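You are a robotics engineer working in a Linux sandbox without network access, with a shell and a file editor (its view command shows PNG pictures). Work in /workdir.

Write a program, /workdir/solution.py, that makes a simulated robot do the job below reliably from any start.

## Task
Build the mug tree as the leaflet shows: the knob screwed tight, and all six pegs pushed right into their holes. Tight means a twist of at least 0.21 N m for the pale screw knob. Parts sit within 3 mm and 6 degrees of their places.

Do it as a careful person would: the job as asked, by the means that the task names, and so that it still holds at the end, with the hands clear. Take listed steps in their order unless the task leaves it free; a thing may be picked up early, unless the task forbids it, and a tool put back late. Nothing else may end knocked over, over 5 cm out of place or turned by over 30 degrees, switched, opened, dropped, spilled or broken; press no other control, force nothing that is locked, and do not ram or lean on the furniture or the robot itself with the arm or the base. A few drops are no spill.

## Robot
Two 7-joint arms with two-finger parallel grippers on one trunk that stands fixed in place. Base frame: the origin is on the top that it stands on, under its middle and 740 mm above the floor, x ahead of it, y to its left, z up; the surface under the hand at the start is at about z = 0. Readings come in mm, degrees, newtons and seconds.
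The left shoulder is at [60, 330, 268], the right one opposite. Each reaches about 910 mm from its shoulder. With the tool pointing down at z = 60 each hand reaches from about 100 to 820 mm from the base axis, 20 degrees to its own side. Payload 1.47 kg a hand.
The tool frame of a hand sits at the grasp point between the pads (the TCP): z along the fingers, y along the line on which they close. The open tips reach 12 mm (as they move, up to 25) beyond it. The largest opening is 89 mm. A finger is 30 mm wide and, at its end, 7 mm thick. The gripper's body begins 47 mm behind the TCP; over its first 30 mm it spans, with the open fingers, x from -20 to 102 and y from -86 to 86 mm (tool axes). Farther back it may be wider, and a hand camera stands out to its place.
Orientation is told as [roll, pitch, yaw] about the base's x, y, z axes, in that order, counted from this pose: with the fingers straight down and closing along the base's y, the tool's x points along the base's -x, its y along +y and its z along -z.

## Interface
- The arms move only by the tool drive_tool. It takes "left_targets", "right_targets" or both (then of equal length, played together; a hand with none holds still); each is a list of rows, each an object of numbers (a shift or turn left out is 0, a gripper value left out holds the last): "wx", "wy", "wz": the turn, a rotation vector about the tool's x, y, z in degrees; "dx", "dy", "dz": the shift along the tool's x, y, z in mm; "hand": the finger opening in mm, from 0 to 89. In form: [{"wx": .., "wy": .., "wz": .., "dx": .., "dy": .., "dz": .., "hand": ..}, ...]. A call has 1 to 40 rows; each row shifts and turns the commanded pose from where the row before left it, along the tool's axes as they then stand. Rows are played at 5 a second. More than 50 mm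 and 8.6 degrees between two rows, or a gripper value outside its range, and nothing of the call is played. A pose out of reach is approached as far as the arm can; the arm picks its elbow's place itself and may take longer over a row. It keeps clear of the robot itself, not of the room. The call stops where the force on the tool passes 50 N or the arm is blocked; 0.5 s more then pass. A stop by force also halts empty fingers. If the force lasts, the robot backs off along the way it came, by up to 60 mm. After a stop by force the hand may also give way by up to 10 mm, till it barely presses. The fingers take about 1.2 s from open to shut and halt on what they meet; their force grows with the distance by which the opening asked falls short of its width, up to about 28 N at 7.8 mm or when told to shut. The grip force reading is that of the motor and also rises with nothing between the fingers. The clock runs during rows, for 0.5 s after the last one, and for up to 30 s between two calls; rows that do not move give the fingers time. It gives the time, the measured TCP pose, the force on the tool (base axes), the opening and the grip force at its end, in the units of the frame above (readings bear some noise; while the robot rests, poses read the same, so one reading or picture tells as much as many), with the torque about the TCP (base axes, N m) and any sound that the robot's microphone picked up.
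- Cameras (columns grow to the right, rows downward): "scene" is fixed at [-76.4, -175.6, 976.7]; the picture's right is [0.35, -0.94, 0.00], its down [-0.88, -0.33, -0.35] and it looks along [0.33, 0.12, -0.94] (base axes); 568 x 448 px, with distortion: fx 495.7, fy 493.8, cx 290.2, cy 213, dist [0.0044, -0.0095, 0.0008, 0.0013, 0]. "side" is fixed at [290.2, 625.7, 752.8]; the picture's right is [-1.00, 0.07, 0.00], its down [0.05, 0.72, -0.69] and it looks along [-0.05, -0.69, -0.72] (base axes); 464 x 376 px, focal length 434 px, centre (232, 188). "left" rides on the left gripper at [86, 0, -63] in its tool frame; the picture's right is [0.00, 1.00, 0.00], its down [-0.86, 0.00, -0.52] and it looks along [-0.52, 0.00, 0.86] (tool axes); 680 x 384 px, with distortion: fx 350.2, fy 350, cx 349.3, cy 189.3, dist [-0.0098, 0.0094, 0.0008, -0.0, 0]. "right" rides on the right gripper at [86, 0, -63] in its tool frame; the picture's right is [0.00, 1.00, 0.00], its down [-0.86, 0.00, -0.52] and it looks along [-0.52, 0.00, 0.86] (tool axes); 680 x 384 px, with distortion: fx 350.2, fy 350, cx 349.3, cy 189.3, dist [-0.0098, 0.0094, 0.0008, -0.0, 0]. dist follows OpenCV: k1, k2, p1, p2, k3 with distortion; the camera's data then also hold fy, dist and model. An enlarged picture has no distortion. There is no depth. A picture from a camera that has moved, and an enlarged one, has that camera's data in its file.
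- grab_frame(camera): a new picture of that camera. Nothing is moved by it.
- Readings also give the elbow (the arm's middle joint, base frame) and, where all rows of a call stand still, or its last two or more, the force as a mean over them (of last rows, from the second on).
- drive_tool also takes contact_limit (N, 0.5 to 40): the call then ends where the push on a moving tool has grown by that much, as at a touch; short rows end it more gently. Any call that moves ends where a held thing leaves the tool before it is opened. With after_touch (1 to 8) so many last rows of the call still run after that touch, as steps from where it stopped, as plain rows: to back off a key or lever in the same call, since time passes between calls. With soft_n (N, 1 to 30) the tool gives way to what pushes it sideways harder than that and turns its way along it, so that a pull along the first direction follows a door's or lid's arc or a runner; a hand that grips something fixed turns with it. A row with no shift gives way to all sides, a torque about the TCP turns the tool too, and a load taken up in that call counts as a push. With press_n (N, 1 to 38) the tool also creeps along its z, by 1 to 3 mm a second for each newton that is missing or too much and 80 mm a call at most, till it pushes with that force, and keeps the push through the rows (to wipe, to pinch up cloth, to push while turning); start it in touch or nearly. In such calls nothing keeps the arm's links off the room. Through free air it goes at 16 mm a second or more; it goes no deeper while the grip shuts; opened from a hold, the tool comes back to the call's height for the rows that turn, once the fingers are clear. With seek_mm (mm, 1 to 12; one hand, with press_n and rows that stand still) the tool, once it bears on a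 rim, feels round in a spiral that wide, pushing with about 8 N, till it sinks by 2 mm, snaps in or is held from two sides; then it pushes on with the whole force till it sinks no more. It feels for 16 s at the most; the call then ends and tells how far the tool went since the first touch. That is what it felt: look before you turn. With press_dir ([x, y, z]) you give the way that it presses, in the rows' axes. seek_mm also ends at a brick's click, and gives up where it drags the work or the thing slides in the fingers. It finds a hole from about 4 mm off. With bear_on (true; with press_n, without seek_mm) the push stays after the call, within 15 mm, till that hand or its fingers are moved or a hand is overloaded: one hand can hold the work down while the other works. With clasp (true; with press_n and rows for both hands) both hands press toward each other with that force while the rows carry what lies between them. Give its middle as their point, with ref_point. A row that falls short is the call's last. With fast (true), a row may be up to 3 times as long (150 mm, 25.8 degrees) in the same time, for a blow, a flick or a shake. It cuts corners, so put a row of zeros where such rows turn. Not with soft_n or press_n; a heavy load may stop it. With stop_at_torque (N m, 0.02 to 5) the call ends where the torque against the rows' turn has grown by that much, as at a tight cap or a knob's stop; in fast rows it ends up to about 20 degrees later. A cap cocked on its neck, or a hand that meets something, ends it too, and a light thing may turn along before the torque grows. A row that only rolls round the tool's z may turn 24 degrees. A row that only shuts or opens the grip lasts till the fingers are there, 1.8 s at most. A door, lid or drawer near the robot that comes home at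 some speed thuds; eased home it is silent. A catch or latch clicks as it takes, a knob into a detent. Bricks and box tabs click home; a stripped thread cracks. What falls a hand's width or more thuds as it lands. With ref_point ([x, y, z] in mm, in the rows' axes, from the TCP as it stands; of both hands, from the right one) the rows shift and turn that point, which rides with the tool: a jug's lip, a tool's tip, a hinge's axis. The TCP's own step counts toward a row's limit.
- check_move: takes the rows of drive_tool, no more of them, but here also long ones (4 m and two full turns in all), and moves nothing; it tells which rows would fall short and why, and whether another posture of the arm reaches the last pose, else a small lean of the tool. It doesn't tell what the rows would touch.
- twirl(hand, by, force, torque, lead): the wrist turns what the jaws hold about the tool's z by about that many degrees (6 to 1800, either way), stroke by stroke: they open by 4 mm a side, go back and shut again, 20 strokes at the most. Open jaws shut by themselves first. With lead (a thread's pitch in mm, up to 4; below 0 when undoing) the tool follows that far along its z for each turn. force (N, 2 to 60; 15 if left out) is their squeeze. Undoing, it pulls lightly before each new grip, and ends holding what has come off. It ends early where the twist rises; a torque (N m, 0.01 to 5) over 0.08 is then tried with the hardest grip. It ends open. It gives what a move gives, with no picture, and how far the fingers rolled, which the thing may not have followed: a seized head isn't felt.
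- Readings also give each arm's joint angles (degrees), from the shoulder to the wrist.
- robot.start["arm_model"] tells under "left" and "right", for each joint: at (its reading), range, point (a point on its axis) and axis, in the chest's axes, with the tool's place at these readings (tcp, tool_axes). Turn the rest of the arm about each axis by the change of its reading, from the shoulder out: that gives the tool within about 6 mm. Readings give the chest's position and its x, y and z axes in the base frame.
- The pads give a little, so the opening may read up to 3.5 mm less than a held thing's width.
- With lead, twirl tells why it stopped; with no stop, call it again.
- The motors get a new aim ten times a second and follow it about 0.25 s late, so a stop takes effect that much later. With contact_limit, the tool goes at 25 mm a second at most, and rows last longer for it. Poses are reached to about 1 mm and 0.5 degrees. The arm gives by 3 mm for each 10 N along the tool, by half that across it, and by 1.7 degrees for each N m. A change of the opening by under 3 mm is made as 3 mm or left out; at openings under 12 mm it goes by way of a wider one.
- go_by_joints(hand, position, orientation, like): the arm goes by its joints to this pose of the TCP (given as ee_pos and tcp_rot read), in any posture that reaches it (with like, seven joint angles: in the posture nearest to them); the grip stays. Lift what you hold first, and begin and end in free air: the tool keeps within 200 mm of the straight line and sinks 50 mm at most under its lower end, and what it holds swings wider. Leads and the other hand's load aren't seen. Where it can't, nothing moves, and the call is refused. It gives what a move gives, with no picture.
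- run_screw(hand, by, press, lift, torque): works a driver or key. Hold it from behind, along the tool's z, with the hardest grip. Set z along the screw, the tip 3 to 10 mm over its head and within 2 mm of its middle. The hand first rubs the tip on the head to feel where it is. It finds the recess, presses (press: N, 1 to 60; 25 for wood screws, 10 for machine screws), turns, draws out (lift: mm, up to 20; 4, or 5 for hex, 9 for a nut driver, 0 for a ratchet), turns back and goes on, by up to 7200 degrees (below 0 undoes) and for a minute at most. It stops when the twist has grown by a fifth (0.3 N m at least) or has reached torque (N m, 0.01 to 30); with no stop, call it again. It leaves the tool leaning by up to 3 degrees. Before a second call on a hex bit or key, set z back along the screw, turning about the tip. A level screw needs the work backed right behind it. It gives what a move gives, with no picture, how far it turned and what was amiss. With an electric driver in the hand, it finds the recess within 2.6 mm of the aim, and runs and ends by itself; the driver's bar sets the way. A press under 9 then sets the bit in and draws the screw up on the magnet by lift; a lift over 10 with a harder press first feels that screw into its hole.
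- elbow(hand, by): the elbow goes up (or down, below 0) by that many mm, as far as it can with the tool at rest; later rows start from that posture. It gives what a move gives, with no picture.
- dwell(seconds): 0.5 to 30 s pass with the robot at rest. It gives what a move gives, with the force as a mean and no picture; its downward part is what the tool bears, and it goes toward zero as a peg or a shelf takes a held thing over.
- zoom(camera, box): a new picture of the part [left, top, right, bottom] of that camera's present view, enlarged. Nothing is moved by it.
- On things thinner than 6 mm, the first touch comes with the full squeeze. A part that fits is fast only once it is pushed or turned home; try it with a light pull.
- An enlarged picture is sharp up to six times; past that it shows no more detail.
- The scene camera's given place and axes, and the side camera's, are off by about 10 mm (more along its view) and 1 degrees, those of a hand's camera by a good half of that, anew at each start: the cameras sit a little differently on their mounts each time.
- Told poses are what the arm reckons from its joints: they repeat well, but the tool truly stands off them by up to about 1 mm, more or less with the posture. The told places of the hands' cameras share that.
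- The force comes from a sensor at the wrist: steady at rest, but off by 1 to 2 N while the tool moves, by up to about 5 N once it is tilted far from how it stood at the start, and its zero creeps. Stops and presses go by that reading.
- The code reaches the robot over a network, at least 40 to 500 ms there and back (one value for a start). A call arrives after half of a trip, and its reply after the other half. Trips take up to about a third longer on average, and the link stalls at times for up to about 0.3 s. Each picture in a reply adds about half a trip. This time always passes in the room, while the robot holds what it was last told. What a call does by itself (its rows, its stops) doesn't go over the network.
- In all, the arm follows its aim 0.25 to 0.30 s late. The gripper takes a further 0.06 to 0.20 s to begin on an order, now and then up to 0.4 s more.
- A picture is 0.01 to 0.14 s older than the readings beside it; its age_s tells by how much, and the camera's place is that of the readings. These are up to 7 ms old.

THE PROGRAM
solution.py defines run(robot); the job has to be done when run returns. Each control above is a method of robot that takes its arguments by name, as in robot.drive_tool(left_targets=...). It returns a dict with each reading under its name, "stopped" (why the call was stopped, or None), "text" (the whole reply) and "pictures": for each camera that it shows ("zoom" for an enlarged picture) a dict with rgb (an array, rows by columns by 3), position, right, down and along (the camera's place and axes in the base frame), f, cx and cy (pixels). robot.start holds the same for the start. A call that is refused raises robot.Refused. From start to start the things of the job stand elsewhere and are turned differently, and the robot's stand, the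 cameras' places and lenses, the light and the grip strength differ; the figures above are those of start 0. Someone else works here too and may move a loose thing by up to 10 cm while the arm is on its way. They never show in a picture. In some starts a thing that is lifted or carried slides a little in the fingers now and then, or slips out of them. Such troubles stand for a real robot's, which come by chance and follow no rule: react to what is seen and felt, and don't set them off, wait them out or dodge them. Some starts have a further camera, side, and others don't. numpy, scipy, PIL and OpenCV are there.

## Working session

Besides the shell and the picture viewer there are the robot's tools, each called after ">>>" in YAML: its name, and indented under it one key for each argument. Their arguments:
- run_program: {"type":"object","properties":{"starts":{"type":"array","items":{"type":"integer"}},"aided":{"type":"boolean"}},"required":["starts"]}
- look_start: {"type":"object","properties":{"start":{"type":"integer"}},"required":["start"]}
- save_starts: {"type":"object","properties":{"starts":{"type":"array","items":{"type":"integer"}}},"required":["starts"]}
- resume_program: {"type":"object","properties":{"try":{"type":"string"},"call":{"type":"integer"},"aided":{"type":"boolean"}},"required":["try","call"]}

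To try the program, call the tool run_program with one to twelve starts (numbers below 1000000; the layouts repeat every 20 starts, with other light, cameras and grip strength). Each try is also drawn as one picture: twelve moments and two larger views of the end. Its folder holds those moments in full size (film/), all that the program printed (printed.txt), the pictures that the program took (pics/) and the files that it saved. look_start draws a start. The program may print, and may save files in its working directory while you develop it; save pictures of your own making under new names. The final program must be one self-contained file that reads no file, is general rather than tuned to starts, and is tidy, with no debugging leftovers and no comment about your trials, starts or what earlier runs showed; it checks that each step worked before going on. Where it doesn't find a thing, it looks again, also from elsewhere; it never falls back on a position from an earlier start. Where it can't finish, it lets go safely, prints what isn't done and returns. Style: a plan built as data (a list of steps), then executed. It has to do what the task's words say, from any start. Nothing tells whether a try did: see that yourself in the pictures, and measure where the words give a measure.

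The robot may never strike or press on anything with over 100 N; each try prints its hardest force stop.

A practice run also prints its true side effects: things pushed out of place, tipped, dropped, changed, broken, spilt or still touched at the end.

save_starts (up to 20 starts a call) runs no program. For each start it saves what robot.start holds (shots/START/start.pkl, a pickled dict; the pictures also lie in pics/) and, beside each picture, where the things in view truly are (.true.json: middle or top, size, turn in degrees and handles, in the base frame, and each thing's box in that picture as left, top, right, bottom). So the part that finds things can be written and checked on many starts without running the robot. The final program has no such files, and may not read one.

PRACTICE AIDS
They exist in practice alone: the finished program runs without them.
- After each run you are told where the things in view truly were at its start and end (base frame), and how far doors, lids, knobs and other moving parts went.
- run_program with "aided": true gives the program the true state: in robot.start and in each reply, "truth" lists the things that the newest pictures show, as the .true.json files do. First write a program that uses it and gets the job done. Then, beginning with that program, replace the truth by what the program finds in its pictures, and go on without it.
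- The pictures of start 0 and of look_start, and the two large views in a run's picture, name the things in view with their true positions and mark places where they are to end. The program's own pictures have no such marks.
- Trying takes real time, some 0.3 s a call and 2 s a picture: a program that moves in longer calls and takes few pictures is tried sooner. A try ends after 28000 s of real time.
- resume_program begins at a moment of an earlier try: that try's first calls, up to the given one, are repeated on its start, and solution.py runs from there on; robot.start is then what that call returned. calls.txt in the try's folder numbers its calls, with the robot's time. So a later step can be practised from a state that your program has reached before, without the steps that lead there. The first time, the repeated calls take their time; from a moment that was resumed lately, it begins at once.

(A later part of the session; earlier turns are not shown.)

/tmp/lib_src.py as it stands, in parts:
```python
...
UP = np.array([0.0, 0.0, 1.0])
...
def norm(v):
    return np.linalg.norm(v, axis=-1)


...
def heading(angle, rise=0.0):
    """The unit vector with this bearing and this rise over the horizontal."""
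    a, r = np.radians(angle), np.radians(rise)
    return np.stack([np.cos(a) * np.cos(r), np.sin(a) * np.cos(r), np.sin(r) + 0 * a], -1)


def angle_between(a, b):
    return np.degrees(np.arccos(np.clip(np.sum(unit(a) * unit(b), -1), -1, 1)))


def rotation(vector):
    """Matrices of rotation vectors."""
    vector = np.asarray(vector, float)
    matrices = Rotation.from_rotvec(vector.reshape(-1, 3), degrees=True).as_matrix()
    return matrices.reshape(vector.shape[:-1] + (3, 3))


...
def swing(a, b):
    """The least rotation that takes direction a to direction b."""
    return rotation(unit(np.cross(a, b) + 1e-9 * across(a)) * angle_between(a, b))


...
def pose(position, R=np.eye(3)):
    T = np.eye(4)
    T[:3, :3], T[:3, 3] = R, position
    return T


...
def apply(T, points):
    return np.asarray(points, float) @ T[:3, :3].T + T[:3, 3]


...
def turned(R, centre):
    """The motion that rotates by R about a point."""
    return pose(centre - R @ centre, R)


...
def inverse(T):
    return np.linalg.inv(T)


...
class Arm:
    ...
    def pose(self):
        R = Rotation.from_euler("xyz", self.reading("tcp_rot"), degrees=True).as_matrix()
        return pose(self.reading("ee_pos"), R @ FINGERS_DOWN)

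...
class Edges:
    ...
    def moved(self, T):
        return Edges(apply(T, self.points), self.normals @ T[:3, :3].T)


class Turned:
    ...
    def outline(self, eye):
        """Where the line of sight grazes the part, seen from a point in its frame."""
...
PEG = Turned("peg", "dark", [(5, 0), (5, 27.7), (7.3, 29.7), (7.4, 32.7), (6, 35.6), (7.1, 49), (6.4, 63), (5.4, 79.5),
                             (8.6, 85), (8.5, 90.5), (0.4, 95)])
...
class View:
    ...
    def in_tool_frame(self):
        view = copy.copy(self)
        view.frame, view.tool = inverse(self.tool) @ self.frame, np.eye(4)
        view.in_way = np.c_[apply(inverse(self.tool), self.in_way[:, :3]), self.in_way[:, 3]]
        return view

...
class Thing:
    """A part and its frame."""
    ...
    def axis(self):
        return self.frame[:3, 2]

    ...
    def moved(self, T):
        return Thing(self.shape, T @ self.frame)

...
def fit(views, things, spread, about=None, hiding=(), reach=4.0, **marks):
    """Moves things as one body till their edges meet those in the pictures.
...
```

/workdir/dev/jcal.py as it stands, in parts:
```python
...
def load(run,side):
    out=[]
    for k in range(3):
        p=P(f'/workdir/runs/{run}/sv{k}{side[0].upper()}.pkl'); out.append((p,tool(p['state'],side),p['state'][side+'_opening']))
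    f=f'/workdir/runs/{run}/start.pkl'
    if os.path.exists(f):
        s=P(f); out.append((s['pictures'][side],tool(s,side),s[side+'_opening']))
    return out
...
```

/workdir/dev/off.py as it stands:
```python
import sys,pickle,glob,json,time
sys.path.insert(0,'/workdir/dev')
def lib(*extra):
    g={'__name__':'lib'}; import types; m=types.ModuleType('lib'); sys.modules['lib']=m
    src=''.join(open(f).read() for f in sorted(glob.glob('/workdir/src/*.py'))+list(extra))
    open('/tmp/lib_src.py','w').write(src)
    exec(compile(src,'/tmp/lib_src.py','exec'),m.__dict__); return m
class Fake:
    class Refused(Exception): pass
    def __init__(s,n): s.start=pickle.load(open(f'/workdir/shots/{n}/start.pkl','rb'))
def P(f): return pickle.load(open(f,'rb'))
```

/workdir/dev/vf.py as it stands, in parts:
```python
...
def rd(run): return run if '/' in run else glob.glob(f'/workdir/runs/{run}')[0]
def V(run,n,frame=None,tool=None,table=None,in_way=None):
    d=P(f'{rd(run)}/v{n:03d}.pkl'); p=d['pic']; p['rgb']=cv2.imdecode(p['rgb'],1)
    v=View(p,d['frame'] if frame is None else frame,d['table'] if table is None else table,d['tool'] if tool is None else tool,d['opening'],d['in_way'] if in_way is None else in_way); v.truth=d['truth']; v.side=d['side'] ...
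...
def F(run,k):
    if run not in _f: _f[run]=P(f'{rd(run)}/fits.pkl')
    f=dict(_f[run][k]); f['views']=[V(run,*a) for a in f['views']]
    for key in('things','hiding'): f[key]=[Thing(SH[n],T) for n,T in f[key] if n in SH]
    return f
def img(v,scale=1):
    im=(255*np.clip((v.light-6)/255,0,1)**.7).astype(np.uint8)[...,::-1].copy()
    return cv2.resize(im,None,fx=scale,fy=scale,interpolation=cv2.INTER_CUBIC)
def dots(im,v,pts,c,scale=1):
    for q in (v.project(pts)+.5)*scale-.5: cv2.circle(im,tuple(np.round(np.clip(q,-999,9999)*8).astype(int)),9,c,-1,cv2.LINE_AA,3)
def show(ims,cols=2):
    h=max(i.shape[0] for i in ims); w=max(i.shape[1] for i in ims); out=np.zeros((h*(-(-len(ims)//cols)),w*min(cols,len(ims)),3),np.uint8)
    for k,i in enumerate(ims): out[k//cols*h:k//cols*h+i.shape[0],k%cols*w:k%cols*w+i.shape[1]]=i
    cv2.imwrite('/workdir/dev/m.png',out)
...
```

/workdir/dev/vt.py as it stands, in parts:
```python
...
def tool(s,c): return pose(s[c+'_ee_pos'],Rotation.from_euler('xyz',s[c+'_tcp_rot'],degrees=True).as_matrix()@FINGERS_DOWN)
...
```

```bash
cd /workdir && cat > /tmp/t21.py <<'EOF'
import sys; sys.path.insert(0,'/workdir/dev')
from vf import *
np.set_printoptions(precision=1,sign=' ')
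run=sys.argv[1]; fits=P(f'{rd(run)}/fits.pkl'); seen={}
for k,f in enumerate(fits):
    if f['things'][0][0]=='peg' and f['reach']==12: seen[f['views'][0][0]]=k
def measure(views,load):
    pivot=pose(apply(load.frame,UP*49)); out=[]
    for p in (0,-6,6,-12,12,-18,18,-25,25):
        tr=load.moved(turned(rotation([0,p,0]),pivot[:3,3]))
        f=fit(views,[tr],(SX,0.3,2.5,0.3,3,0.3),pivot,reach=4,holes=False); out.append((f.agreement-abs(p)*0.002,p,tr.moved(f.motion),f))
    return out
SX=float(os.environ.get('SX',.6))
for n,k in list(seen.items())[int(sys.argv[2]):int(sys.argv[3]):int(sys.argv[4])]:
    d=P(f'{rd(run)}/v{n:03d}.pkl'); tool=d['tool']; t=min([t for t in d['truth'] if 'mug peg' in t['name']],key=lambda t:norm(np.array(t['centre'])-tool[:3,3]))
    c=apply(inverse(tool),t['centre']); f=F(run,k)
    base=Thing(PEG,pose([0,0,65.5],np.diag([1.,-1,-1])))
    t0=time.time(); out=measure(f['views'],base); s,p,est,ff=max(out,key=lambda o:o[0])
    tilt_tool=angle_between(-tool[:3,2],UP)
    print(n,k,'true',c,'pivot %.0f'%(t['tilt']-tilt_tool),'| est',est.middle,'%.1f'%np.degrees(np.arcsin(-est.axis[0])),'tip',est.place,'ag %.2f n%d'%(ff.agreement,ff.count),' '.join('%d:%.2f'%(o[1],o[3].agreement) for o in out),'%.1fs'%(time.time()-t0))
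EOF
python3 /tmp/t21.py 018_start5 0 38 2; python3 /tmp/t21.py 018_start8 0 38 3;  python3 /tmp/t21.py 017_start3 0 38 1
```

```text
13 12 true [-1.2  0.1 18.5] pivot -0 | est [-0.1  0.1 17.1] -1.2 tip [-1.1  0.1 64.6] ag 0.94 n35 0:0.94 -6:0.94 6:0.67 -12:0.77 12:0.60 -18:0.70 18:0.57 -25:0.00 25:0.62 0.1s
17 24 true [-1.2 -0.3 19.2] pivot -1 | est [-0.1 -0.  16.1] 0.7 tip [ 0.5 -0.1 63.6] ag 1.00 n12 0:1.00 -6:0.85 6:0.68 -12:1.00 12:0.70 -18:0.91 18:0.63 -25:0.00 25:0.48 0.1s
21 36 true [-1.  -0.4 18.9] pivot -3 | est [-0. -0. 16.] 2.3 tip [ 1.8 -0.1 63.4] ag 1.00 n22 0:1.00 -6:1.00 6:0.69 -12:1.00 12:0.77 -18:0.87 18:0.70 -25:0.00 25:0.65 0.1s
25 48 true [-1.2  0.2 18.2] pivot -4 | est [-0.1  0.2 17.6] -5.4 tip [-4.6  0.3 64.9] ag 1.00 n8 0:0.92 -6:1.00 6:0.83 -12:1.00 12:0.70 -18:1.00 18:0.75 -25:0.00 25:0.62 0.1s
29 60 true [-1.5 -0.6 18.5] pivot -6 | est [  0.    0.2  18. ] 0.5 tip [  0.4   0.2  65.5] ag 1.00 n3 0:1.00 -6:1.00 6:0.31 -12:0.00 12:0.48 -18:0.00 18:0.56 -25:0.00 25:0.56 0.1s
33 72 true [-1.1 -0.3 17.8] pivot -10 | est [  0.   0.  18.] 0.1 tip [  0.1   0.1  65.5] ag 1.00 n7 0:1.00 -6:1.00 6:0.91 -12:1.00 12:0.78 -18:0.00 18:0.79 -25:0.00 25:0.80 0.1s
37 84 true [-1.9 -0.6 17.6] pivot -12 | est [ 0.2 -0.1 18.5] 6.5 tip [ 5.6 -0.2 65.7] ag 0.99 n25 0:0.95 -6:0.94 6:0.99 -12:1.00 12:0.82 -18:1.00 18:0.69 -25:0.00 25:0.76 0.1s
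41 96 true [-2.5  0.6 17.6] pivot -15 | est [  0.    0.1  18. ] 0.5 tip [  0.5   0.2  65.5] ag 1.00 n3 0:1.00 -6:1.00 6:1.00 -12:0.00 12:1.00 -18:0.00 18:0.60 -25:0.00 25:0.43 0.1s
45 108 true [-2.5 -0.3 17.8] pivot -16 | est [-0.  -0.1 18. ] -0.6 tip [-0.5 -0.2 65.5] ag 1.00 n6 0:1.00 -6:1.00 6:0.83 -12:0.00 12:0.60 -18:0.00 18:0.22 -25:0.00 25:0.18 0.1s
49 120 true [-2.4  0.3 17.4] pivot -16 | est [  0.   0.  18.] 0.1 tip [  0.    0.   65.5] ag 1.00 n6 0:1.00 -6:1.00 6:1.00 -12:0.00 12:1.00 -18:0.00 18:0.62 -25:0.00 25:0.58 0.1s
53 132 true [-2.1  0.1 17.8] pivot -16 | est [  0.2   0.   18. ] 6.1 tip [  5.2   0.1  65.2] ag 1.00 n1 0:0.00 -6:0.00 6:1.00 -12:0.00 12:1.00 -18:0.00 18:1.00 -25:0.00 25:1.00 0.1s
57 144 true [-3.   0.2 16.8] pivot -20 | est [  0.   0.  18.] 0.1 tip [  0.1   0.1  65.5] ag 1.00 n1 0:1.00 -6:0.00 6:1.00 -12:0.00 12:1.00 -18:0.00 18:1.00 -25:0.00 25:1.00 0.1s
61 156 true [-2.5 -0.1 17. ] pivot -20 | est [  0.1   0.3  17.9] 1.2 tip [  1.1   0.5  65.4] ag 1.00 n6 0:1.00 -6:1.00 6:1.00 -12:0.00 12:1.00 -18:0.00 18:0.57 -25:0.00 25:0.70 0.1s
65 168 true [-3.8  0.3 17.2] pivot -27 | est [  0.1   0.4  17.9] 1.3 tip [  1.2   0.6  65.3] ag 1.00 n6 0:1.00 -6:1.00 6:1.00 -12:0.00 12:1.00 -18:0.00 18:1.00 -25:0.00 25:1.00 0.1s
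69 180 true [-3.6  0.1 17.5] pivot -27 | est [  0.4   0.3  18.8] 8.8 tip [  7.7   0.5  65.8] ag 1.00 n15 0:0.92 -6:0.91 6:1.00 -12:0.00 12:1.00 -18:0.00 18:1.00 -25:0.00 25:1.00 0.1s
73 192 true [-3.5 -0.2 16.8] pivot -27 | est [  0.3   0.1  17.9] 12.3 tip [ 10.4   0.2  64.3] ag 1.00 n1 0:0.00 -6:0.00 6:0.00 -12:0.00 12:1.00 -18:0.00 18:1.00 -25:0.00 25:1.00 0.1s
77 204 true [-3.4 -0.2 17.4] pivot -28 | est [  0.3   0.1  17.9] 12.2 tip [ 10.4   0.1  64.3] ag 1.00 n1 0:0.00 -6:0.00 6:0.00 -12:0.00 12:1.00 -18:0.00 18:0.00 -25:0.00 25:0.62 0.1s
81 216 true [-3.9 -0.5 17.1] pivot -30 | est [  0.2   0.5  17.8] 2.1 tip [  1.9   0.8  65.3] ag 1.00 n8 0:1.00 -6:1.00 6:1.00 -12:0.00 12:1.00 -18:0.00 18:1.00 -25:0.00 25:1.00 0.1s
85 228 true [-3.8  0.2 17.9] pivot -29 | est [-0.  -0.1 18. ] -0.3 tip [-0.3 -0.1 65.5] ag 1.00 n1 0:1.00 -6:0.00 6:1.00 -12:0.00 12:1.00 -18:0.00 18:1.00 -25:0.00 25:1.00 0.1s
13 12 true [-0.6 -0.1 18. ] pivot -0 | est [-0.1  0.  17.4] -1.0 tip [-1.   0.  64.9] ag 1.00 n16 0:1.00 -6:1.00 6:0.75 -12:0.88 12:0.57 -18:0.76 18:0.56 -25:0.00 25:0.56 0.1s
19 30 true [-0.4 -0.4 18.5] pivot 1 | est [-0.2  0.1 15.7] -0.7 tip [-0.8  0.  63.2] ag 1.00 n21 0:1.00 -6:1.00 6:0.71 -12:1.00 12:0.68 -18:1.00 18:0.66 -25:0.85 25:0.61 0.1s
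25 48 true [-0.5  0.3 18.4] pivot 1 | est [-0.2  0.3 16.1] -0.6 tip [-0.7  0.5 63.6] ag 1.00 n23 0:1.00 -6:1.00 6:0.78 -12:1.00 12:0.58 -18:1.00 18:0.49 -25:0.82 25:0.44 0.1s
31 66 true [-1.3 -0.3 17.9] pivot -4 | est [-0.   0.2 15.5] 4.1 tip [  3.3   0.3  62.9] ag 1.00 n25 0:1.00 -6:1.00 6:1.00 -12:1.00 12:0.61 -18:1.00 18:0.60 -25:0.69 25:0.50 0.1s
37 84 true [-0.8 -0.1 18.4] pivot -5 | est [-0.1 -0.  16.1] 0.2 tip [ 0.  -0.2 63.6] ag 1.00 n19 0:1.00 -6:1.00 6:1.00 -12:1.00 12:0.86 -18:0.94 18:0.75 -25:0.83 25:0.59 0.1s
43 102 true [-1.2 -0.5 18.1] pivot -8 | est [-0.1 -0.  15.9] 1.8 tip [ 1.5 -0.2 63.3] ag 1.00 n20 0:1.00 -6:1.00 6:1.00 -12:1.00 12:0.88 -18:0.94 18:0.99 -25:0.96 25:0.94 0.1s
49 120 true [-2.1  0.2 18. ] pivot -20 | est [-0.  -0.3 18.6] -4.5 tip [-3.7 -0.4 66. ] ag 1.00 n13 0:0.93 -6:1.00 6:0.97 -12:1.00 12:0.94 -18:0.87 18:0.89 -25:0.94 25:0.79 0.1s
55 138 true [-3.1  0.4 18.3] pivot -25 | est [ 0.  -0.2 17.3] 0.8 tip [ 0.7 -0.3 64.8] ag 1.00 n15 0:1.00 -6:1.00 6:1.00 -12:1.00 12:0.85 -18:0.85 18:0.90 -25:1.00 25:0.84 0.1s
61 156 true [-2.7 -0.7 18.1] pivot -27 | est [ 0.  -0.2 17.4] 0.6 tip [ 0.5 -0.3 64.9] ag 1.00 n11 0:1.00 -6:1.00 6:1.00 -12:0.87 12:1.00 -18:0.77 18:0.70 -25:1.00 25:0.60 0.1s
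67 174 true [-2.9  0.3 18.3] pivot -27 | est [ 0.  -0.2 17.4] 0.8 tip [ 0.7 -0.3 64.9] ag 1.00 n13 0:1.00 -6:1.00 6:1.00 -12:1.00 12:1.00 -18:0.86 18:0.77 -25:0.66 25:0.70 0.1s
73 192 true [-3.1  0.  17.9] pivot -27 | est [ 0.  -0.2 17.4] 0.7 tip [ 0.6 -0.3 64.9] ag 1.00 n12 0:1.00 -6:1.00 6:1.00 -12:0.93 12:1.00 -18:0.94 18:0.77 -25:0.00 25:0.85 0.1s
79 210 true [-3.4  0.3 18.3] pivot -28 | est [ 0.  -0.2 17.3] 0.8 tip [ 0.7 -0.4 64.8] ag 1.00 n14 0:1.00 -6:1.00 6:1.00 -12:1.00 12:0.83 -18:0.72 18:0.80 -25:0.82 25:0.87 0.1s
85 228 true [-3.2 -0.4 18. ] pivot -28 | est [ 0.  -0.2 17.4] 0.8 tip [ 0.7 -0.4 64.9] ag 1.00 n13 0:1.00 -6:1.00 6:1.00 -12:0.92 12:1.00 -18:0.81 18:0.75 -25:0.65 25:0.67 0.1s
48 63 true [-0.4  0.2 17.2] pivot -0 | est [-0.4  0.  15.7] -0.3 tip [-0.7  0.2 63.2] ag 0.98 n51 0:0.98 -6:0.98 6:0.64 -12:0.94 12:0.76 -18:0.77 18:0.41 -25:0.65 25:0.49 0.1s
50 69 true [-0.8  0.  16.8] pivot -1 | est [-0.6  0.1 16.1] -0.4 tip [-0.9  0.2 63.6] ag 1.00 n51 0:1.00 -6:0.87 6:0.69 -12:0.87 12:0.51 -18:0.80 18:0.57 -25:0.83 25:0.56 0.1s
57 78 true [ 0.4 -1.2 19. ] pivot 0 | est [  0.4   0.   17.3] -0.4 tip [  0.    0.1  64.8] ag 1.00 n52 0:1.00 -6:1.00 6:0.83 -12:0.83 12:0.85 -18:0.68 18:0.45 -25:0.72 25:0.57 0.1s
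59 84 true [  0.8   0.6  19.7] pivot -0 | est [  0.1   0.1  17.7] -0.3 tip [-0.2  0.1 65.2] ag 1.00 n50 0:1.00 -6:1.00 6:1.00 -12:0.64 12:0.51 -18:0.85 18:0.49 -25:0.77 25:0.62 0.1s
66 93 true [ 0.4 -0.3 18.1] pivot -0 | est [  0.1   0.1  16. ] -0.5 tip [-0.3  0.2 63.5] ag 1.00 n47 0:1.00 -6:1.00 6:0.77 -12:0.79 12:0.58 -18:0.85 18:0.61 -25:0.80 25:0.62 0.1s
68 99 true [-1.  -0.3 18.5] pivot -0 | est [-0.2  0.1 16.5] -0.5 tip [-0.6  0.2 64. ] ag 1.00 n48 0:1.00 -6:1.00 6:0.76 -12:0.76 12:0.50 -18:0.88 18:0.52 -25:0.96 25:0.56 0.1s
74 107 true [  0.    0.3  18.2] pivot 0 | est [ 0.  -0.  16.4] -0.7 tip [-0.6  0.1 63.9] ag 1.00 n47 0:1.00 -6:1.00 6:0.68 -12:0.79 12:0.49 -18:0.75 18:0.48 -25:0.83 25:0.44 0.1s
76 113 true [-0.1  0.3 18.4] pivot 1 | est [-0.3  0.  16.9] -0.8 tip [-0.9  0.1 64.4] ag 0.96 n55 0:0.96 -6:0.96 6:0.96 -12:0.94 12:0.49 -18:0.79 18:0.55 -25:0.81 25:0.59 0.1s
80 121 true [-0.   0.2 15.2] pivot -3 | est [ 0.1 -0.1 13.8] 1.7 tip [ 1.6 -0.2 61.3] ag 1.00 n50 0:1.00 -6:1.00 6:0.71 -12:0.85 12:0.65 -18:0.89 18:0.67 -25:0.73 25:0.44 0.1s
82 127 true [ 0.3 -0.1 15.2] pivot -3 | est [-0.  -0.  14.2] 1.7 tip [ 1.4 -0.1 61.7] ag 1.00 n51 0:1.00 -6:0.94 6:1.00 -12:0.98 12:0.44 -18:0.82 18:0.42 -25:0.92 25:0.46 0.1s
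86 135 true [-0.1 -0.1 13.6] pivot -7 | est [ 0.3 -0.1 12.4] 5.1 tip [ 4.5 -0.1 59.7] ag 0.98 n48 0:0.98 -6:0.56 6:0.68 -12:0.90 12:0.66 -18:0.95 18:0.73 -25:0.89 25:0.44 0.1s
88 141 true [  0.1   0.3  12.8] pivot -7 | est [  0.4   0.   14.8] 2.9 tip [  2.8   0.1  62.3] ag 0.94 n51 0:0.94 -6:0.77 6:0.64 -12:0.87 12:0.63 -18:0.75 18:0.59 -25:0.85 25:0.42 0.1s
92 149 true [-0.7  0.2  7.6] pivot -11 | est [ 0.3 -0.  12.8] 7.6 tip [ 6.6 -0.  59.9] ag 0.93 n41 0:0.77 -6:0.79 6:0.93 -12:0.86 12:0.68 -18:0.84 18:0.68 -25:0.87 25:0.56 0.1s
94 155 true [-0.9  0.2  8.2] pivot -10 | est [-0.4 -0.4 19.3] -16.2 tip [-13.7  -0.6  64.9] ag 0.85 n46 0:0.61 -6:0.81 6:0.69 -12:0.83 12:0.63 -18:0.85 18:0.57 -25:0.82 25:0.43 0.1s
98 163 true [-0.5 -0.1  5.9] pivot -12 | est [-0.1  0.4 15.7] 0.5 tip [  0.4   0.8  63.2] ag 0.93 n43 0:0.93 -6:0.84 6:0.58 -12:0.92 12:0.72 -18:0.84 18:0.67 -25:0.59 25:0.60 0.1s
100 169 true [-0.7  0.2  5.5] pivot -13 | est [  0.1   0.6  16.9] -1.0 tip [-0.7  0.9 64.4] ag 0.91 n60 0:0.70 -6:0.91 6:0.70 -12:0.85 12:0.51 -18:0.77 18:0.57 -25:0.62 25:0.54 0.1s
104 177 true [-1.4  0.2  5.8] pivot -15 | est [  0.1   0.6  16.9] 0.2 tip [  0.3   0.8  64.4] ag 1.00 n46 0:0.74 -6:1.00 6:0.70 -12:0.91 12:0.72 -18:0.72 18:0.71 -25:0.78 25:0.66 0.1s
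106 183 true [-1.2  0.6  4.8] pivot -15 | est [-0.1 -0.2 17.4] -13.4 tip [-11.1  -0.5  63.6] ag 0.87 n47 0:0.77 -6:0.82 6:0.58 -12:0.80 12:0.60 -18:0.87 18:0.59 -25:0.67 25:0.55 0.1s
108 189 true [-1.9  0.5  4.5] pivot 3 | est [-0.4 -0.2 18.4] -17.1 tip [-14.4  -0.3  63.8] ag 0.79 n49 0:0.69 -6:0.60 6:0.59 -12:0.60 12:0.46 -18:0.79 18:0.48 -25:0.78 25:0.30 0.1s
```

```bash
cd /workdir && S=1 C=3 python3 dev/vf.py 018_start5 v13 v14 v33 v34 v49 v50 v69 v70 v12
```

```text
(no output)
```

View /workdir/dev/m.png

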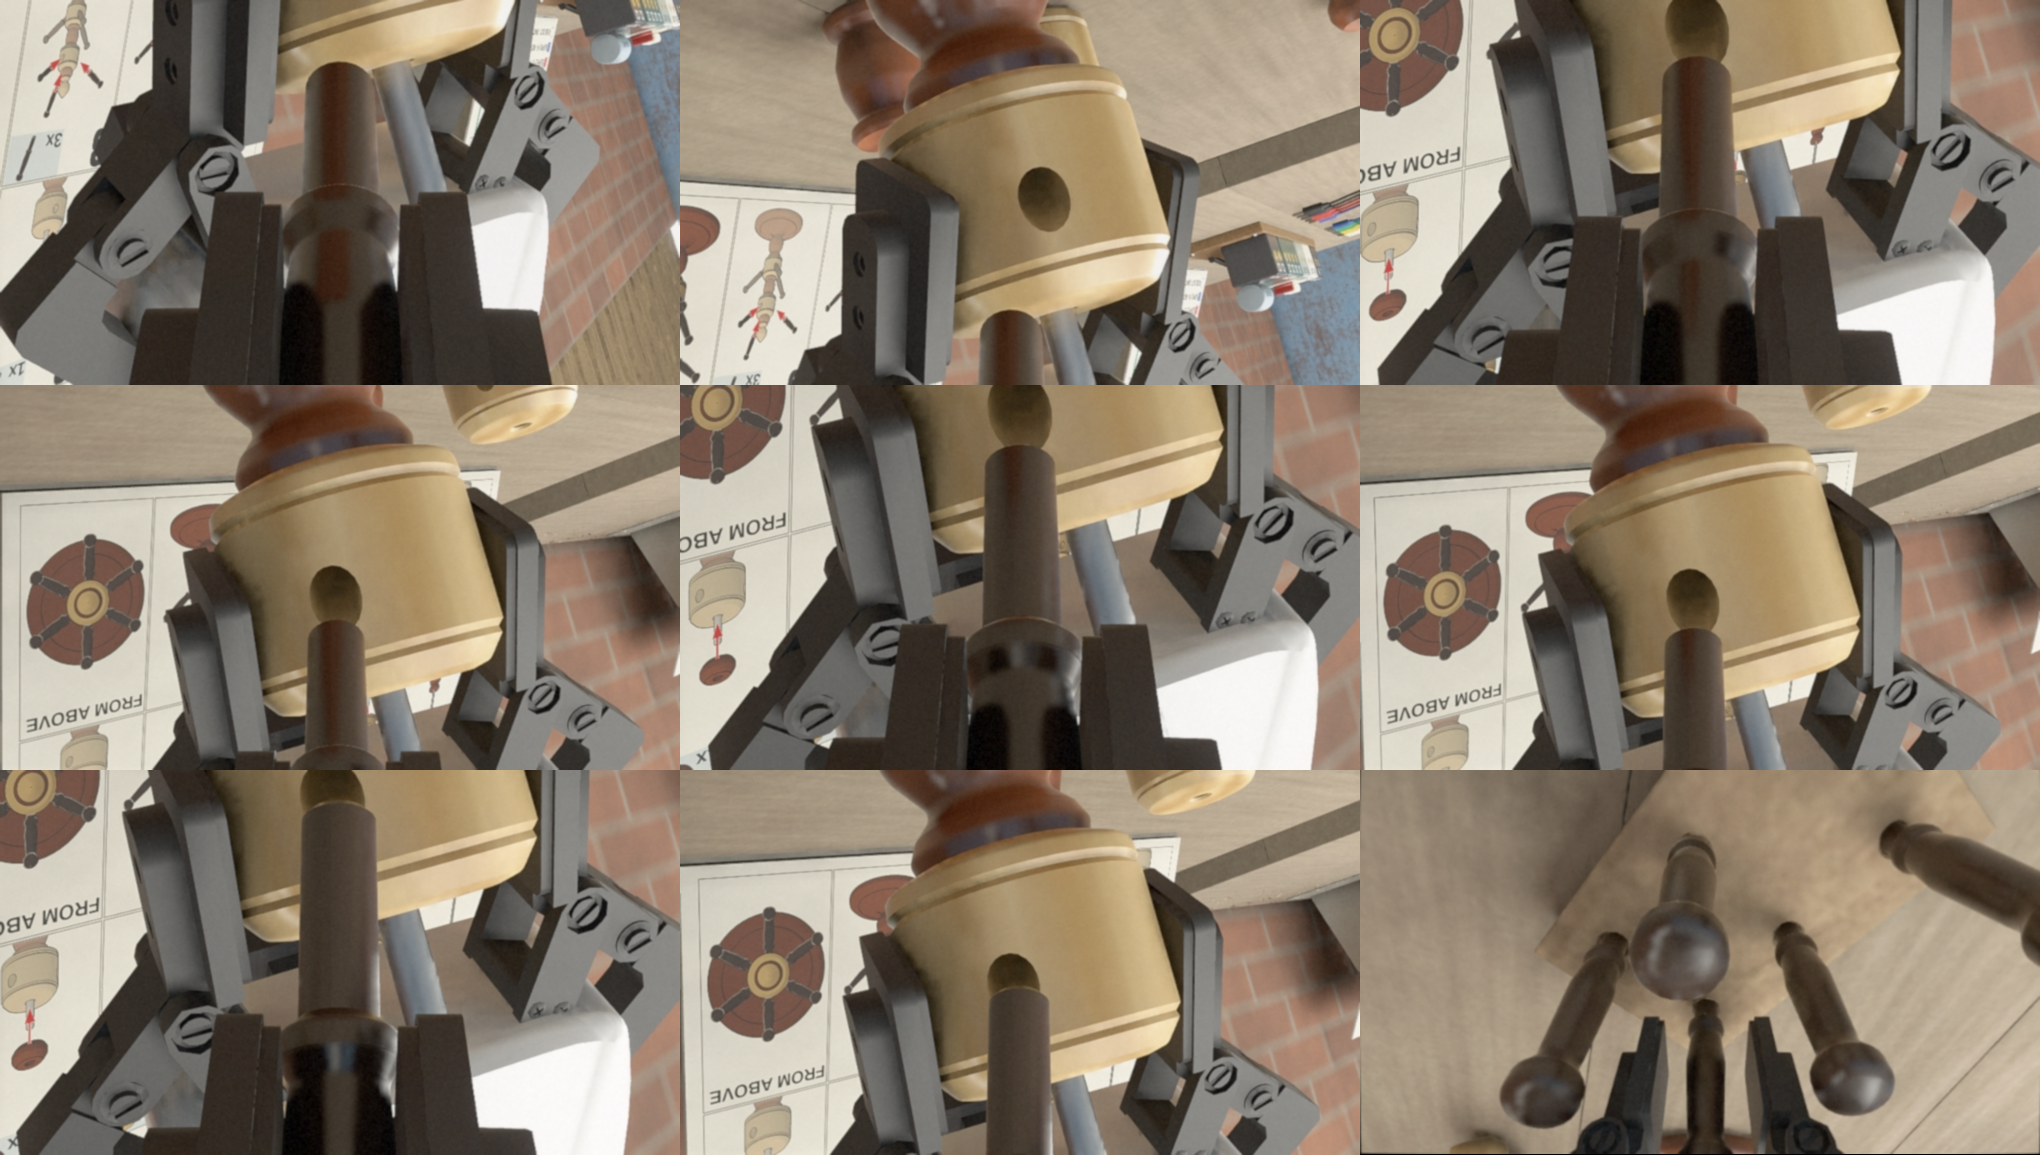

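```bash
cd /workdir && sed -i "s/f=F(run,k)$/f=F(run,k); [setattr(v,'in_way',np.empty((0,4))) for v in f['views']]/" /tmp/t21.py && python3 /tmp/t21.py 018_start5 0 38 2; python3 /tmp/t21.py 018_start8 0 38 3;  python3 /tmp/t21.py 017_start3 8 38 1
```

```text
13 12 true [-1.2  0.1 18.5] pivot -0 | est [-0.4  0.1 16.2] -0.2 tip [-0.6  0.1 63.7] ag 0.98 n48 0:0.98 -6:0.93 6:0.60 -12:0.93 12:0.49 -18:0.72 18:0.56 -25:0.82 25:0.62 0.1s
17 24 true [-1.2 -0.3 19.2] pivot -1 | est [-0.5  0.  16.6] 0.7 tip [  0.1   0.   64.1] ag 1.00 n47 0:1.00 -6:0.90 6:0.74 -12:0.94 12:0.65 -18:0.87 18:0.53 -25:0.77 25:0.62 0.1s
21 36 true [-1.  -0.4 18.9] pivot -3 | est [-0.5  0.1 16.8] 2.0 tip [  1.2   0.   64.3] ag 1.00 n50 0:1.00 -6:0.95 6:0.77 -12:0.90 12:0.52 -18:0.83 18:0.40 -25:0.71 25:0.62 0.1s
25 48 true [-1.2  0.2 18.2] pivot -4 | est [  0.2   0.1  17.6] -5.6 tip [-4.4  0.2 64.9] ag 0.98 n45 0:0.95 -6:0.96 6:0.64 -12:0.98 12:0.53 -18:0.84 18:0.59 -25:0.70 25:0.59 0.1s
29 60 true [-1.5 -0.6 18.5] pivot -6 | est [-0.5  0.1 15.4] 5.8 tip [  4.3   0.3  62.6] ag 0.98 n49 0:0.87 -6:0.93 6:0.98 -12:0.62 12:0.50 -18:0.79 18:0.57 -25:0.89 25:0.53 0.1s
33 72 true [-1.1 -0.3 17.8] pivot -10 | est [  0.1   0.   15.1] 3.5 tip [ 3.  -0.1 62.5] ag 0.96 n49 0:0.96 -6:0.91 6:0.93 -12:0.66 12:0.73 -18:0.68 18:0.71 -25:0.83 25:0.50 0.1s
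37 84 true [-1.9 -0.6 17.6] pivot -12 | est [ 0.2 -0.  15.5] 1.4 tip [ 1.4 -0.1 63. ] ag 0.96 n48 0:0.96 -6:0.82 6:0.95 -12:0.82 12:0.91 -18:0.81 18:0.72 -25:0.84 25:0.59 0.1s
41 96 true [-2.5  0.6 17.6] pivot -15 | est [  0.3   0.   14.4] 5.5 tip [ 4.8 -0.  61.7] ag 0.91 n49 0:0.91 -6:0.78 6:0.88 -12:0.76 12:0.92 -18:0.68 18:0.89 -25:0.74 25:0.43 0.1s
45 108 true [-2.5 -0.3 17.8] pivot -16 | est [ 0.2 -0.2 16.9] 10.3 tip [ 8.6 -0.6 63.6] ag 0.91 n53 0:0.87 -6:0.80 6:0.88 -12:0.62 12:0.91 -18:0.79 18:0.53 -25:0.81 25:0.44 0.1s
49 120 true [-2.4  0.3 17.4] pivot -16 | est [ 0.2 -0.1 14.5] 5.0 tip [ 4.3 -0.2 61.8] ag 0.92 n49 0:0.92 -6:0.75 6:0.89 -12:0.73 12:0.90 -18:0.80 18:0.91 -25:0.82 25:0.58 0.1s
53 132 true [-2.1  0.1 17.8] pivot -16 | est [  0.2   0.1  13.9] 7.1 tip [ 6.1 -0.  61.1] ag 0.94 n50 0:0.94 -6:0.78 6:0.88 -12:0.65 12:0.92 -18:0.73 18:0.92 -25:0.90 25:0.66 0.1s
57 144 true [-3.   0.2 16.8] pivot -20 | est [  0.2   0.1  12.7] 11.3 tip [  9.5   0.   59.3] ag 0.91 n50 0:0.90 -6:0.80 6:0.91 -12:0.64 12:0.87 -18:0.71 18:0.91 -25:0.80 25:0.56 0.1s
61 156 true [-2.5 -0.1 17. ] pivot -20 | est [  0.4   0.1  13.1] 7.8 tip [  6.9   0.1  60.1] ag 0.89 n49 0:0.89 -6:0.67 6:0.87 -12:0.72 12:0.89 -18:0.78 18:0.92 -25:0.82 25:0.60 0.1s
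65 168 true [-3.8  0.3 17.2] pivot -27 | est [  0.4   0.   15.8] 19.9 tip [ 16.6   0.   60.5] ag 0.94 n53 0:0.67 -6:0.85 6:0.91 -12:0.81 12:0.90 -18:0.86 18:0.94 -25:0.78 25:0.75 0.1s
69 180 true [-3.6  0.1 17.5] pivot -27 | est [  0.5   0.1  15.9] 20.4 tip [ 17.1   0.1  60.4] ag 0.94 n53 0:0.83 -6:0.84 6:0.87 -12:0.85 12:0.87 -18:0.75 18:0.94 -25:0.87 25:0.83 0.1s
73 192 true [-3.5 -0.2 16.8] pivot -27 | est [  0.4   0.1  11.8] 15.0 tip [ 12.8   0.1  57.7] ag 0.92 n50 0:0.52 -6:0.84 6:0.92 -12:0.88 12:0.90 -18:0.82 18:0.89 -25:0.81 25:0.94 0.1s
77 204 true [-3.4 -0.2 17.4] pivot -28 | est [  0.5   0.1  15.6] 21.6 tip [ 18.    0.1  59.8] ag 0.92 n53 0:0.63 -6:0.86 6:0.88 -12:0.83 12:0.89 -18:0.87 18:0.92 -25:0.65 25:0.93 0.1s
81 216 true [-3.9 -0.5 17.1] pivot -30 | est [  0.2   0.1  14.8] 23.2 tip [ 19.    0.1  58.5] ag 0.96 n53 0:0.75 -6:0.86 6:0.89 -12:0.79 12:0.89 -18:0.79 18:0.93 -25:0.77 25:0.96 0.1s
85 228 true [-3.8  0.2 17.9] pivot -29 | est [  0.8   0.1  16. ] 21.5 tip [ 18.2   0.1  60.1] ag 0.94 n52 0:0.59 -6:0.76 6:0.90 -12:0.93 12:0.90 -18:0.85 18:0.94 -25:0.68 25:0.94 0.1s
13 12 true [-0.6 -0.1 18. ] pivot -0 | est [-0.4  0.1 15.9] 0.4 tip [-0.1  0.1 63.4] ag 1.00 n48 0:1.00 -6:1.00 6:0.68 -12:0.95 12:0.47 -18:0.83 18:0.30 -25:0.77 25:0.31 0.1s
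19 30 true [-0.4 -0.4 18.5] pivot 1 | est [-0.6  0.1 16.3] -1.0 tip [-1.4 -0.1 63.8] ag 1.00 n50 0:1.00 -6:0.95 6:0.70 -12:0.94 12:0.43 -18:0.56 18:0.47 -25:0.67 25:0.42 0.1s
25 48 true [-0.5  0.3 18.4] pivot 1 | est [-0.5  0.2 16.4] -0.6 tip [-0.9  0.4 63.9] ag 1.00 n51 0:1.00 -6:1.00 6:1.00 -12:0.98 12:0.38 -18:0.62 18:0.34 -25:0.61 25:0.31 0.1s
31 66 true [-1.3 -0.3 17.9] pivot -4 | est [-0.4  0.2 16.2] 3.9 tip [  2.8   0.2  63.6] ag 1.00 n52 0:1.00 -6:0.95 6:1.00 -12:0.68 12:1.00 -18:0.76 18:0.76 -25:0.68 25:0.46 0.1s
37 84 true [-0.8 -0.1 18.4] pivot -5 | est [-0.5  0.  15.3] 5.3 tip [ 3.9 -0.1 62.6] ag 0.98 n50 0:0.92 -6:0.93 6:0.98 -12:0.89 12:0.66 -18:0.85 18:0.59 -25:0.81 25:0.44 0.1s
43 102 true [-1.2 -0.5 18.1] pivot -8 | est [  0.1   0.   15.3] 3.2 tip [ 2.8 -0.1 62.7] ag 0.94 n49 0:0.94 -6:0.93 6:0.94 -12:0.88 12:0.79 -18:0.75 18:0.67 -25:0.67 25:0.52 0.1s
49 120 true [-2.1  0.2 18. ] pivot -20 | est [  0.5   0.1  14.5] 9.8 tip [  8.6   0.1  61.3] ag 0.89 n51 0:0.89 -6:0.76 6:0.86 -12:0.73 12:0.90 -18:0.56 18:0.88 -25:0.79 25:0.82 0.1s
55 138 true [-3.1  0.4 18.3] pivot -25 | est [  0.5   0.1  13.7] 13.8 tip [ 11.8   0.1  59.8] ag 0.88 n53 0:0.78 -6:0.68 6:0.88 -12:0.73 12:0.81 -18:0.65 18:0.83 -25:0.87 25:0.83 0.1s
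61 156 true [-2.7 -0.7 18.1] pivot -27 | est [  0.5   0.1  13.4] 14.8 tip [ 12.7   0.1  59.4] ag 0.88 n51 0:0.62 -6:0.64 6:0.88 -12:0.68 12:0.77 -18:0.67 18:0.76 -25:0.78 25:0.76 0.1s
67 174 true [-2.9  0.3 18.3] pivot -27 | est [  0.6   0.1  13.4] 14.8 tip [ 12.7   0.1  59.3] ag 0.83 n53 0:0.77 -6:0.63 6:0.83 -12:0.67 12:0.78 -18:0.65 18:0.80 -25:0.67 25:0.78 0.1s
73 192 true [-3.1  0.  17.9] pivot -27 | est [  0.6   0.1  13.5] 14.6 tip [ 12.6   0.1  59.4] ag 0.90 n53 0:0.62 -6:0.64 6:0.90 -12:0.67 12:0.80 -18:0.58 18:0.80 -25:0.77 25:0.80 0.1s
79 210 true [-3.4  0.3 18.3] pivot -28 | est [  0.5   0.1  13.3] 15.5 tip [ 13.2   0.1  59.1] ag 0.92 n53 0:0.58 -6:0.71 6:0.92 -12:0.68 12:0.78 -18:0.67 18:0.73 -25:0.75 25:0.76 0.1s
85 228 true [-3.2 -0.4 18. ] pivot -28 | est [  0.    0.1  13.3] 19.6 tip [ 15.9   0.1  58. ] ag 0.94 n50 0:0.63 -6:0.77 6:0.86 -12:0.75 12:0.89 -18:0.76 18:0.94 -25:0.76 25:0.74 0.1s
80 121 true [-0.   0.2 15.2] pivot -3 | est [ 0.2 -0.1 13.8] 1.8 tip [ 1.6 -0.2 61.2] ag 1.00 n51 0:1.00 -6:1.00 6:0.72 -12:0.86 12:0.69 -18:0.88 18:0.39 -25:0.91 25:0.33 0.1s
82 127 true [ 0.3 -0.1 15.2] pivot -3 | est [-0.  -0.  14.2] 1.7 tip [ 1.4 -0.1 61.7] ag 1.00 n51 0:1.00 -6:0.94 6:1.00 -12:0.98 12:0.44 -18:0.80 18:0.42 -25:0.92 25:0.46 0.1s
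86 135 true [-0.1 -0.1 13.6] pivot -7 | est [ 0.3 -0.1 13.4] 4.2 tip [ 3.8 -0.1 60.8] ag 0.95 n54 0:0.95 -6:0.78 6:0.70 -12:0.86 12:0.67 -18:0.85 18:0.71 -25:0.76 25:0.49 0.1s
88 141 true [  0.1   0.3  12.8] pivot -7 | est [  0.4   0.   14.9] 2.8 tip [  2.8   0.1  62.4] ag 0.92 n53 0:0.92 -6:0.74 6:0.69 -12:0.81 12:0.64 -18:0.88 18:0.57 -25:0.84 25:0.42 0.1s
92 149 true [-0.7  0.2  7.6] pivot -11 | est [ 0.5 -0.  13.3] 7.6 tip [ 6.8 -0.  60.4] ag 0.90 n57 0:0.71 -6:0.77 6:0.90 -12:0.86 12:0.65 -18:0.84 18:0.66 -25:0.82 25:0.52 0.1s
94 155 true [-0.9  0.2  8.2] pivot -10 | est [-0.3 -0.4 17.5] -19.9 tip [-16.5  -0.6  62.2] ag 0.87 n47 0:0.61 -6:0.67 6:0.67 -12:0.79 12:0.63 -18:0.82 18:0.58 -25:0.87 25:0.44 0.1s
98 163 true [-0.5 -0.1  5.9] pivot -12 | est [-0.1 -0.2 18.2] -11.5 tip [-9.6 -0.5 64.7] ag 0.89 n54 0:0.61 -6:0.79 6:0.77 -12:0.89 12:0.64 -18:0.81 18:0.60 -25:0.77 25:0.58 0.1s
100 169 true [-0.7  0.2  5.5] pivot -13 | est [  0.1   0.7  17.1] -1.2 tip [-0.9  0.9 64.6] ag 0.91 n61 0:0.75 -6:0.91 6:0.71 -12:0.82 12:0.52 -18:0.81 18:0.55 -25:0.75 25:0.52 0.1s
104 177 true [-1.4  0.2  5.8] pivot -15 | est [-0.1  0.6 16.1] 1.1 tip [  0.8   0.8  63.6] ag 0.90 n60 0:0.90 -6:0.89 6:0.52 -12:0.91 12:0.73 -18:0.83 18:0.74 -25:0.65 25:0.71 0.1s
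106 183 true [-1.2  0.6  4.8] pivot -15 | est [-0.2 -0.3 16.4] -12.6 tip [-10.6  -0.5  62.7] ag 0.88 n52 0:0.79 -6:0.77 6:0.61 -12:0.82 12:0.59 -18:0.88 18:0.57 -25:0.67 25:0.56 0.1s
108 189 true [-1.9  0.5  4.5] pivot 3 | est [-0.4 -0.2 18.4] -17.1 tip [-14.4  -0.3  63.8] ag 0.79 n49 0:0.69 -6:0.60 6:0.59 -12:0.60 12:0.46 -18:0.79 18:0.48 -25:0.78 25:0.30 0.1s
```

```bash
cd /workdir && cat > /tmp/t22.py <<'EOF'
import sys; sys.path.insert(0,'/workdir/dev')
from vf import *
ims=[]
for run,n in (('018_start5',13),('018_start5',69),('017_start3',48),('018_start8',61)):
    v=V(run,n); t=min([t for t in v.truth if 'mug peg' in t['name']],key=lambda t:norm(np.array(t['centre'])-v.tool[:3,3])); print(t)
    ax=heading(t['yaw'],90-t['tilt']); 
    if ax@v.tool[:3,2]>-.8: ax=heading(t['yaw']+180,90-t['tilt'])
    vt=v.in_tool_frame(); c=apply(inverse(v.tool),t['centre']); piv=angle_between(-v.tool[:3,2],UP)-t['tilt']; c[1]=0
    ax=np.array([-np.sin(np.radians(piv)),0,-np.cos(np.radians(piv))]); th=Thing(PEG,pose(c-47.5*ax,swing(UP,ax)))
    im=img(vt,2); e=PEG.outline(apply(inverse(th.frame),vt.eye)).moved(th.frame); dots(im,vt,e.points,(0,255,0),2); ims.append(im[:,400:960])
show(ims,4)
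EOF
python3 /tmp/t22.py
```

```text
{'name': 'dark mug peg', 'centre': [270.0, -46.0, 183.0], 'size': [17.0, 17.0, 95.0], 'yaw': 7.0, 'tilt': 52, 'foot_top_z': [145.0, 221.0]}
{'name': 'dark mug peg', 'centre': [257.0, -14.0, 173.0], 'size': [17.0, 17.0, 95.0], 'yaw': 8.0, 'tilt': 30, 'foot_top_z': [126.0, 220.0]}
{'name': 'dark mug peg', 'centre': [331.0, -97.0, 185.0], 'size': [17.0, 17.0, 95.0], 'yaw': -6.0, 'tilt': 50, 'foot_top_z': [146.0, 224.0]}
{'name': 'dark mug peg', 'centre': [320.0, 14.0, 169.0], 'size': [17.0, 17.0, 95.0], 'yaw': 154.0, 'tilt': 29, 'foot_top_z': [122.0, 216.0]}
```

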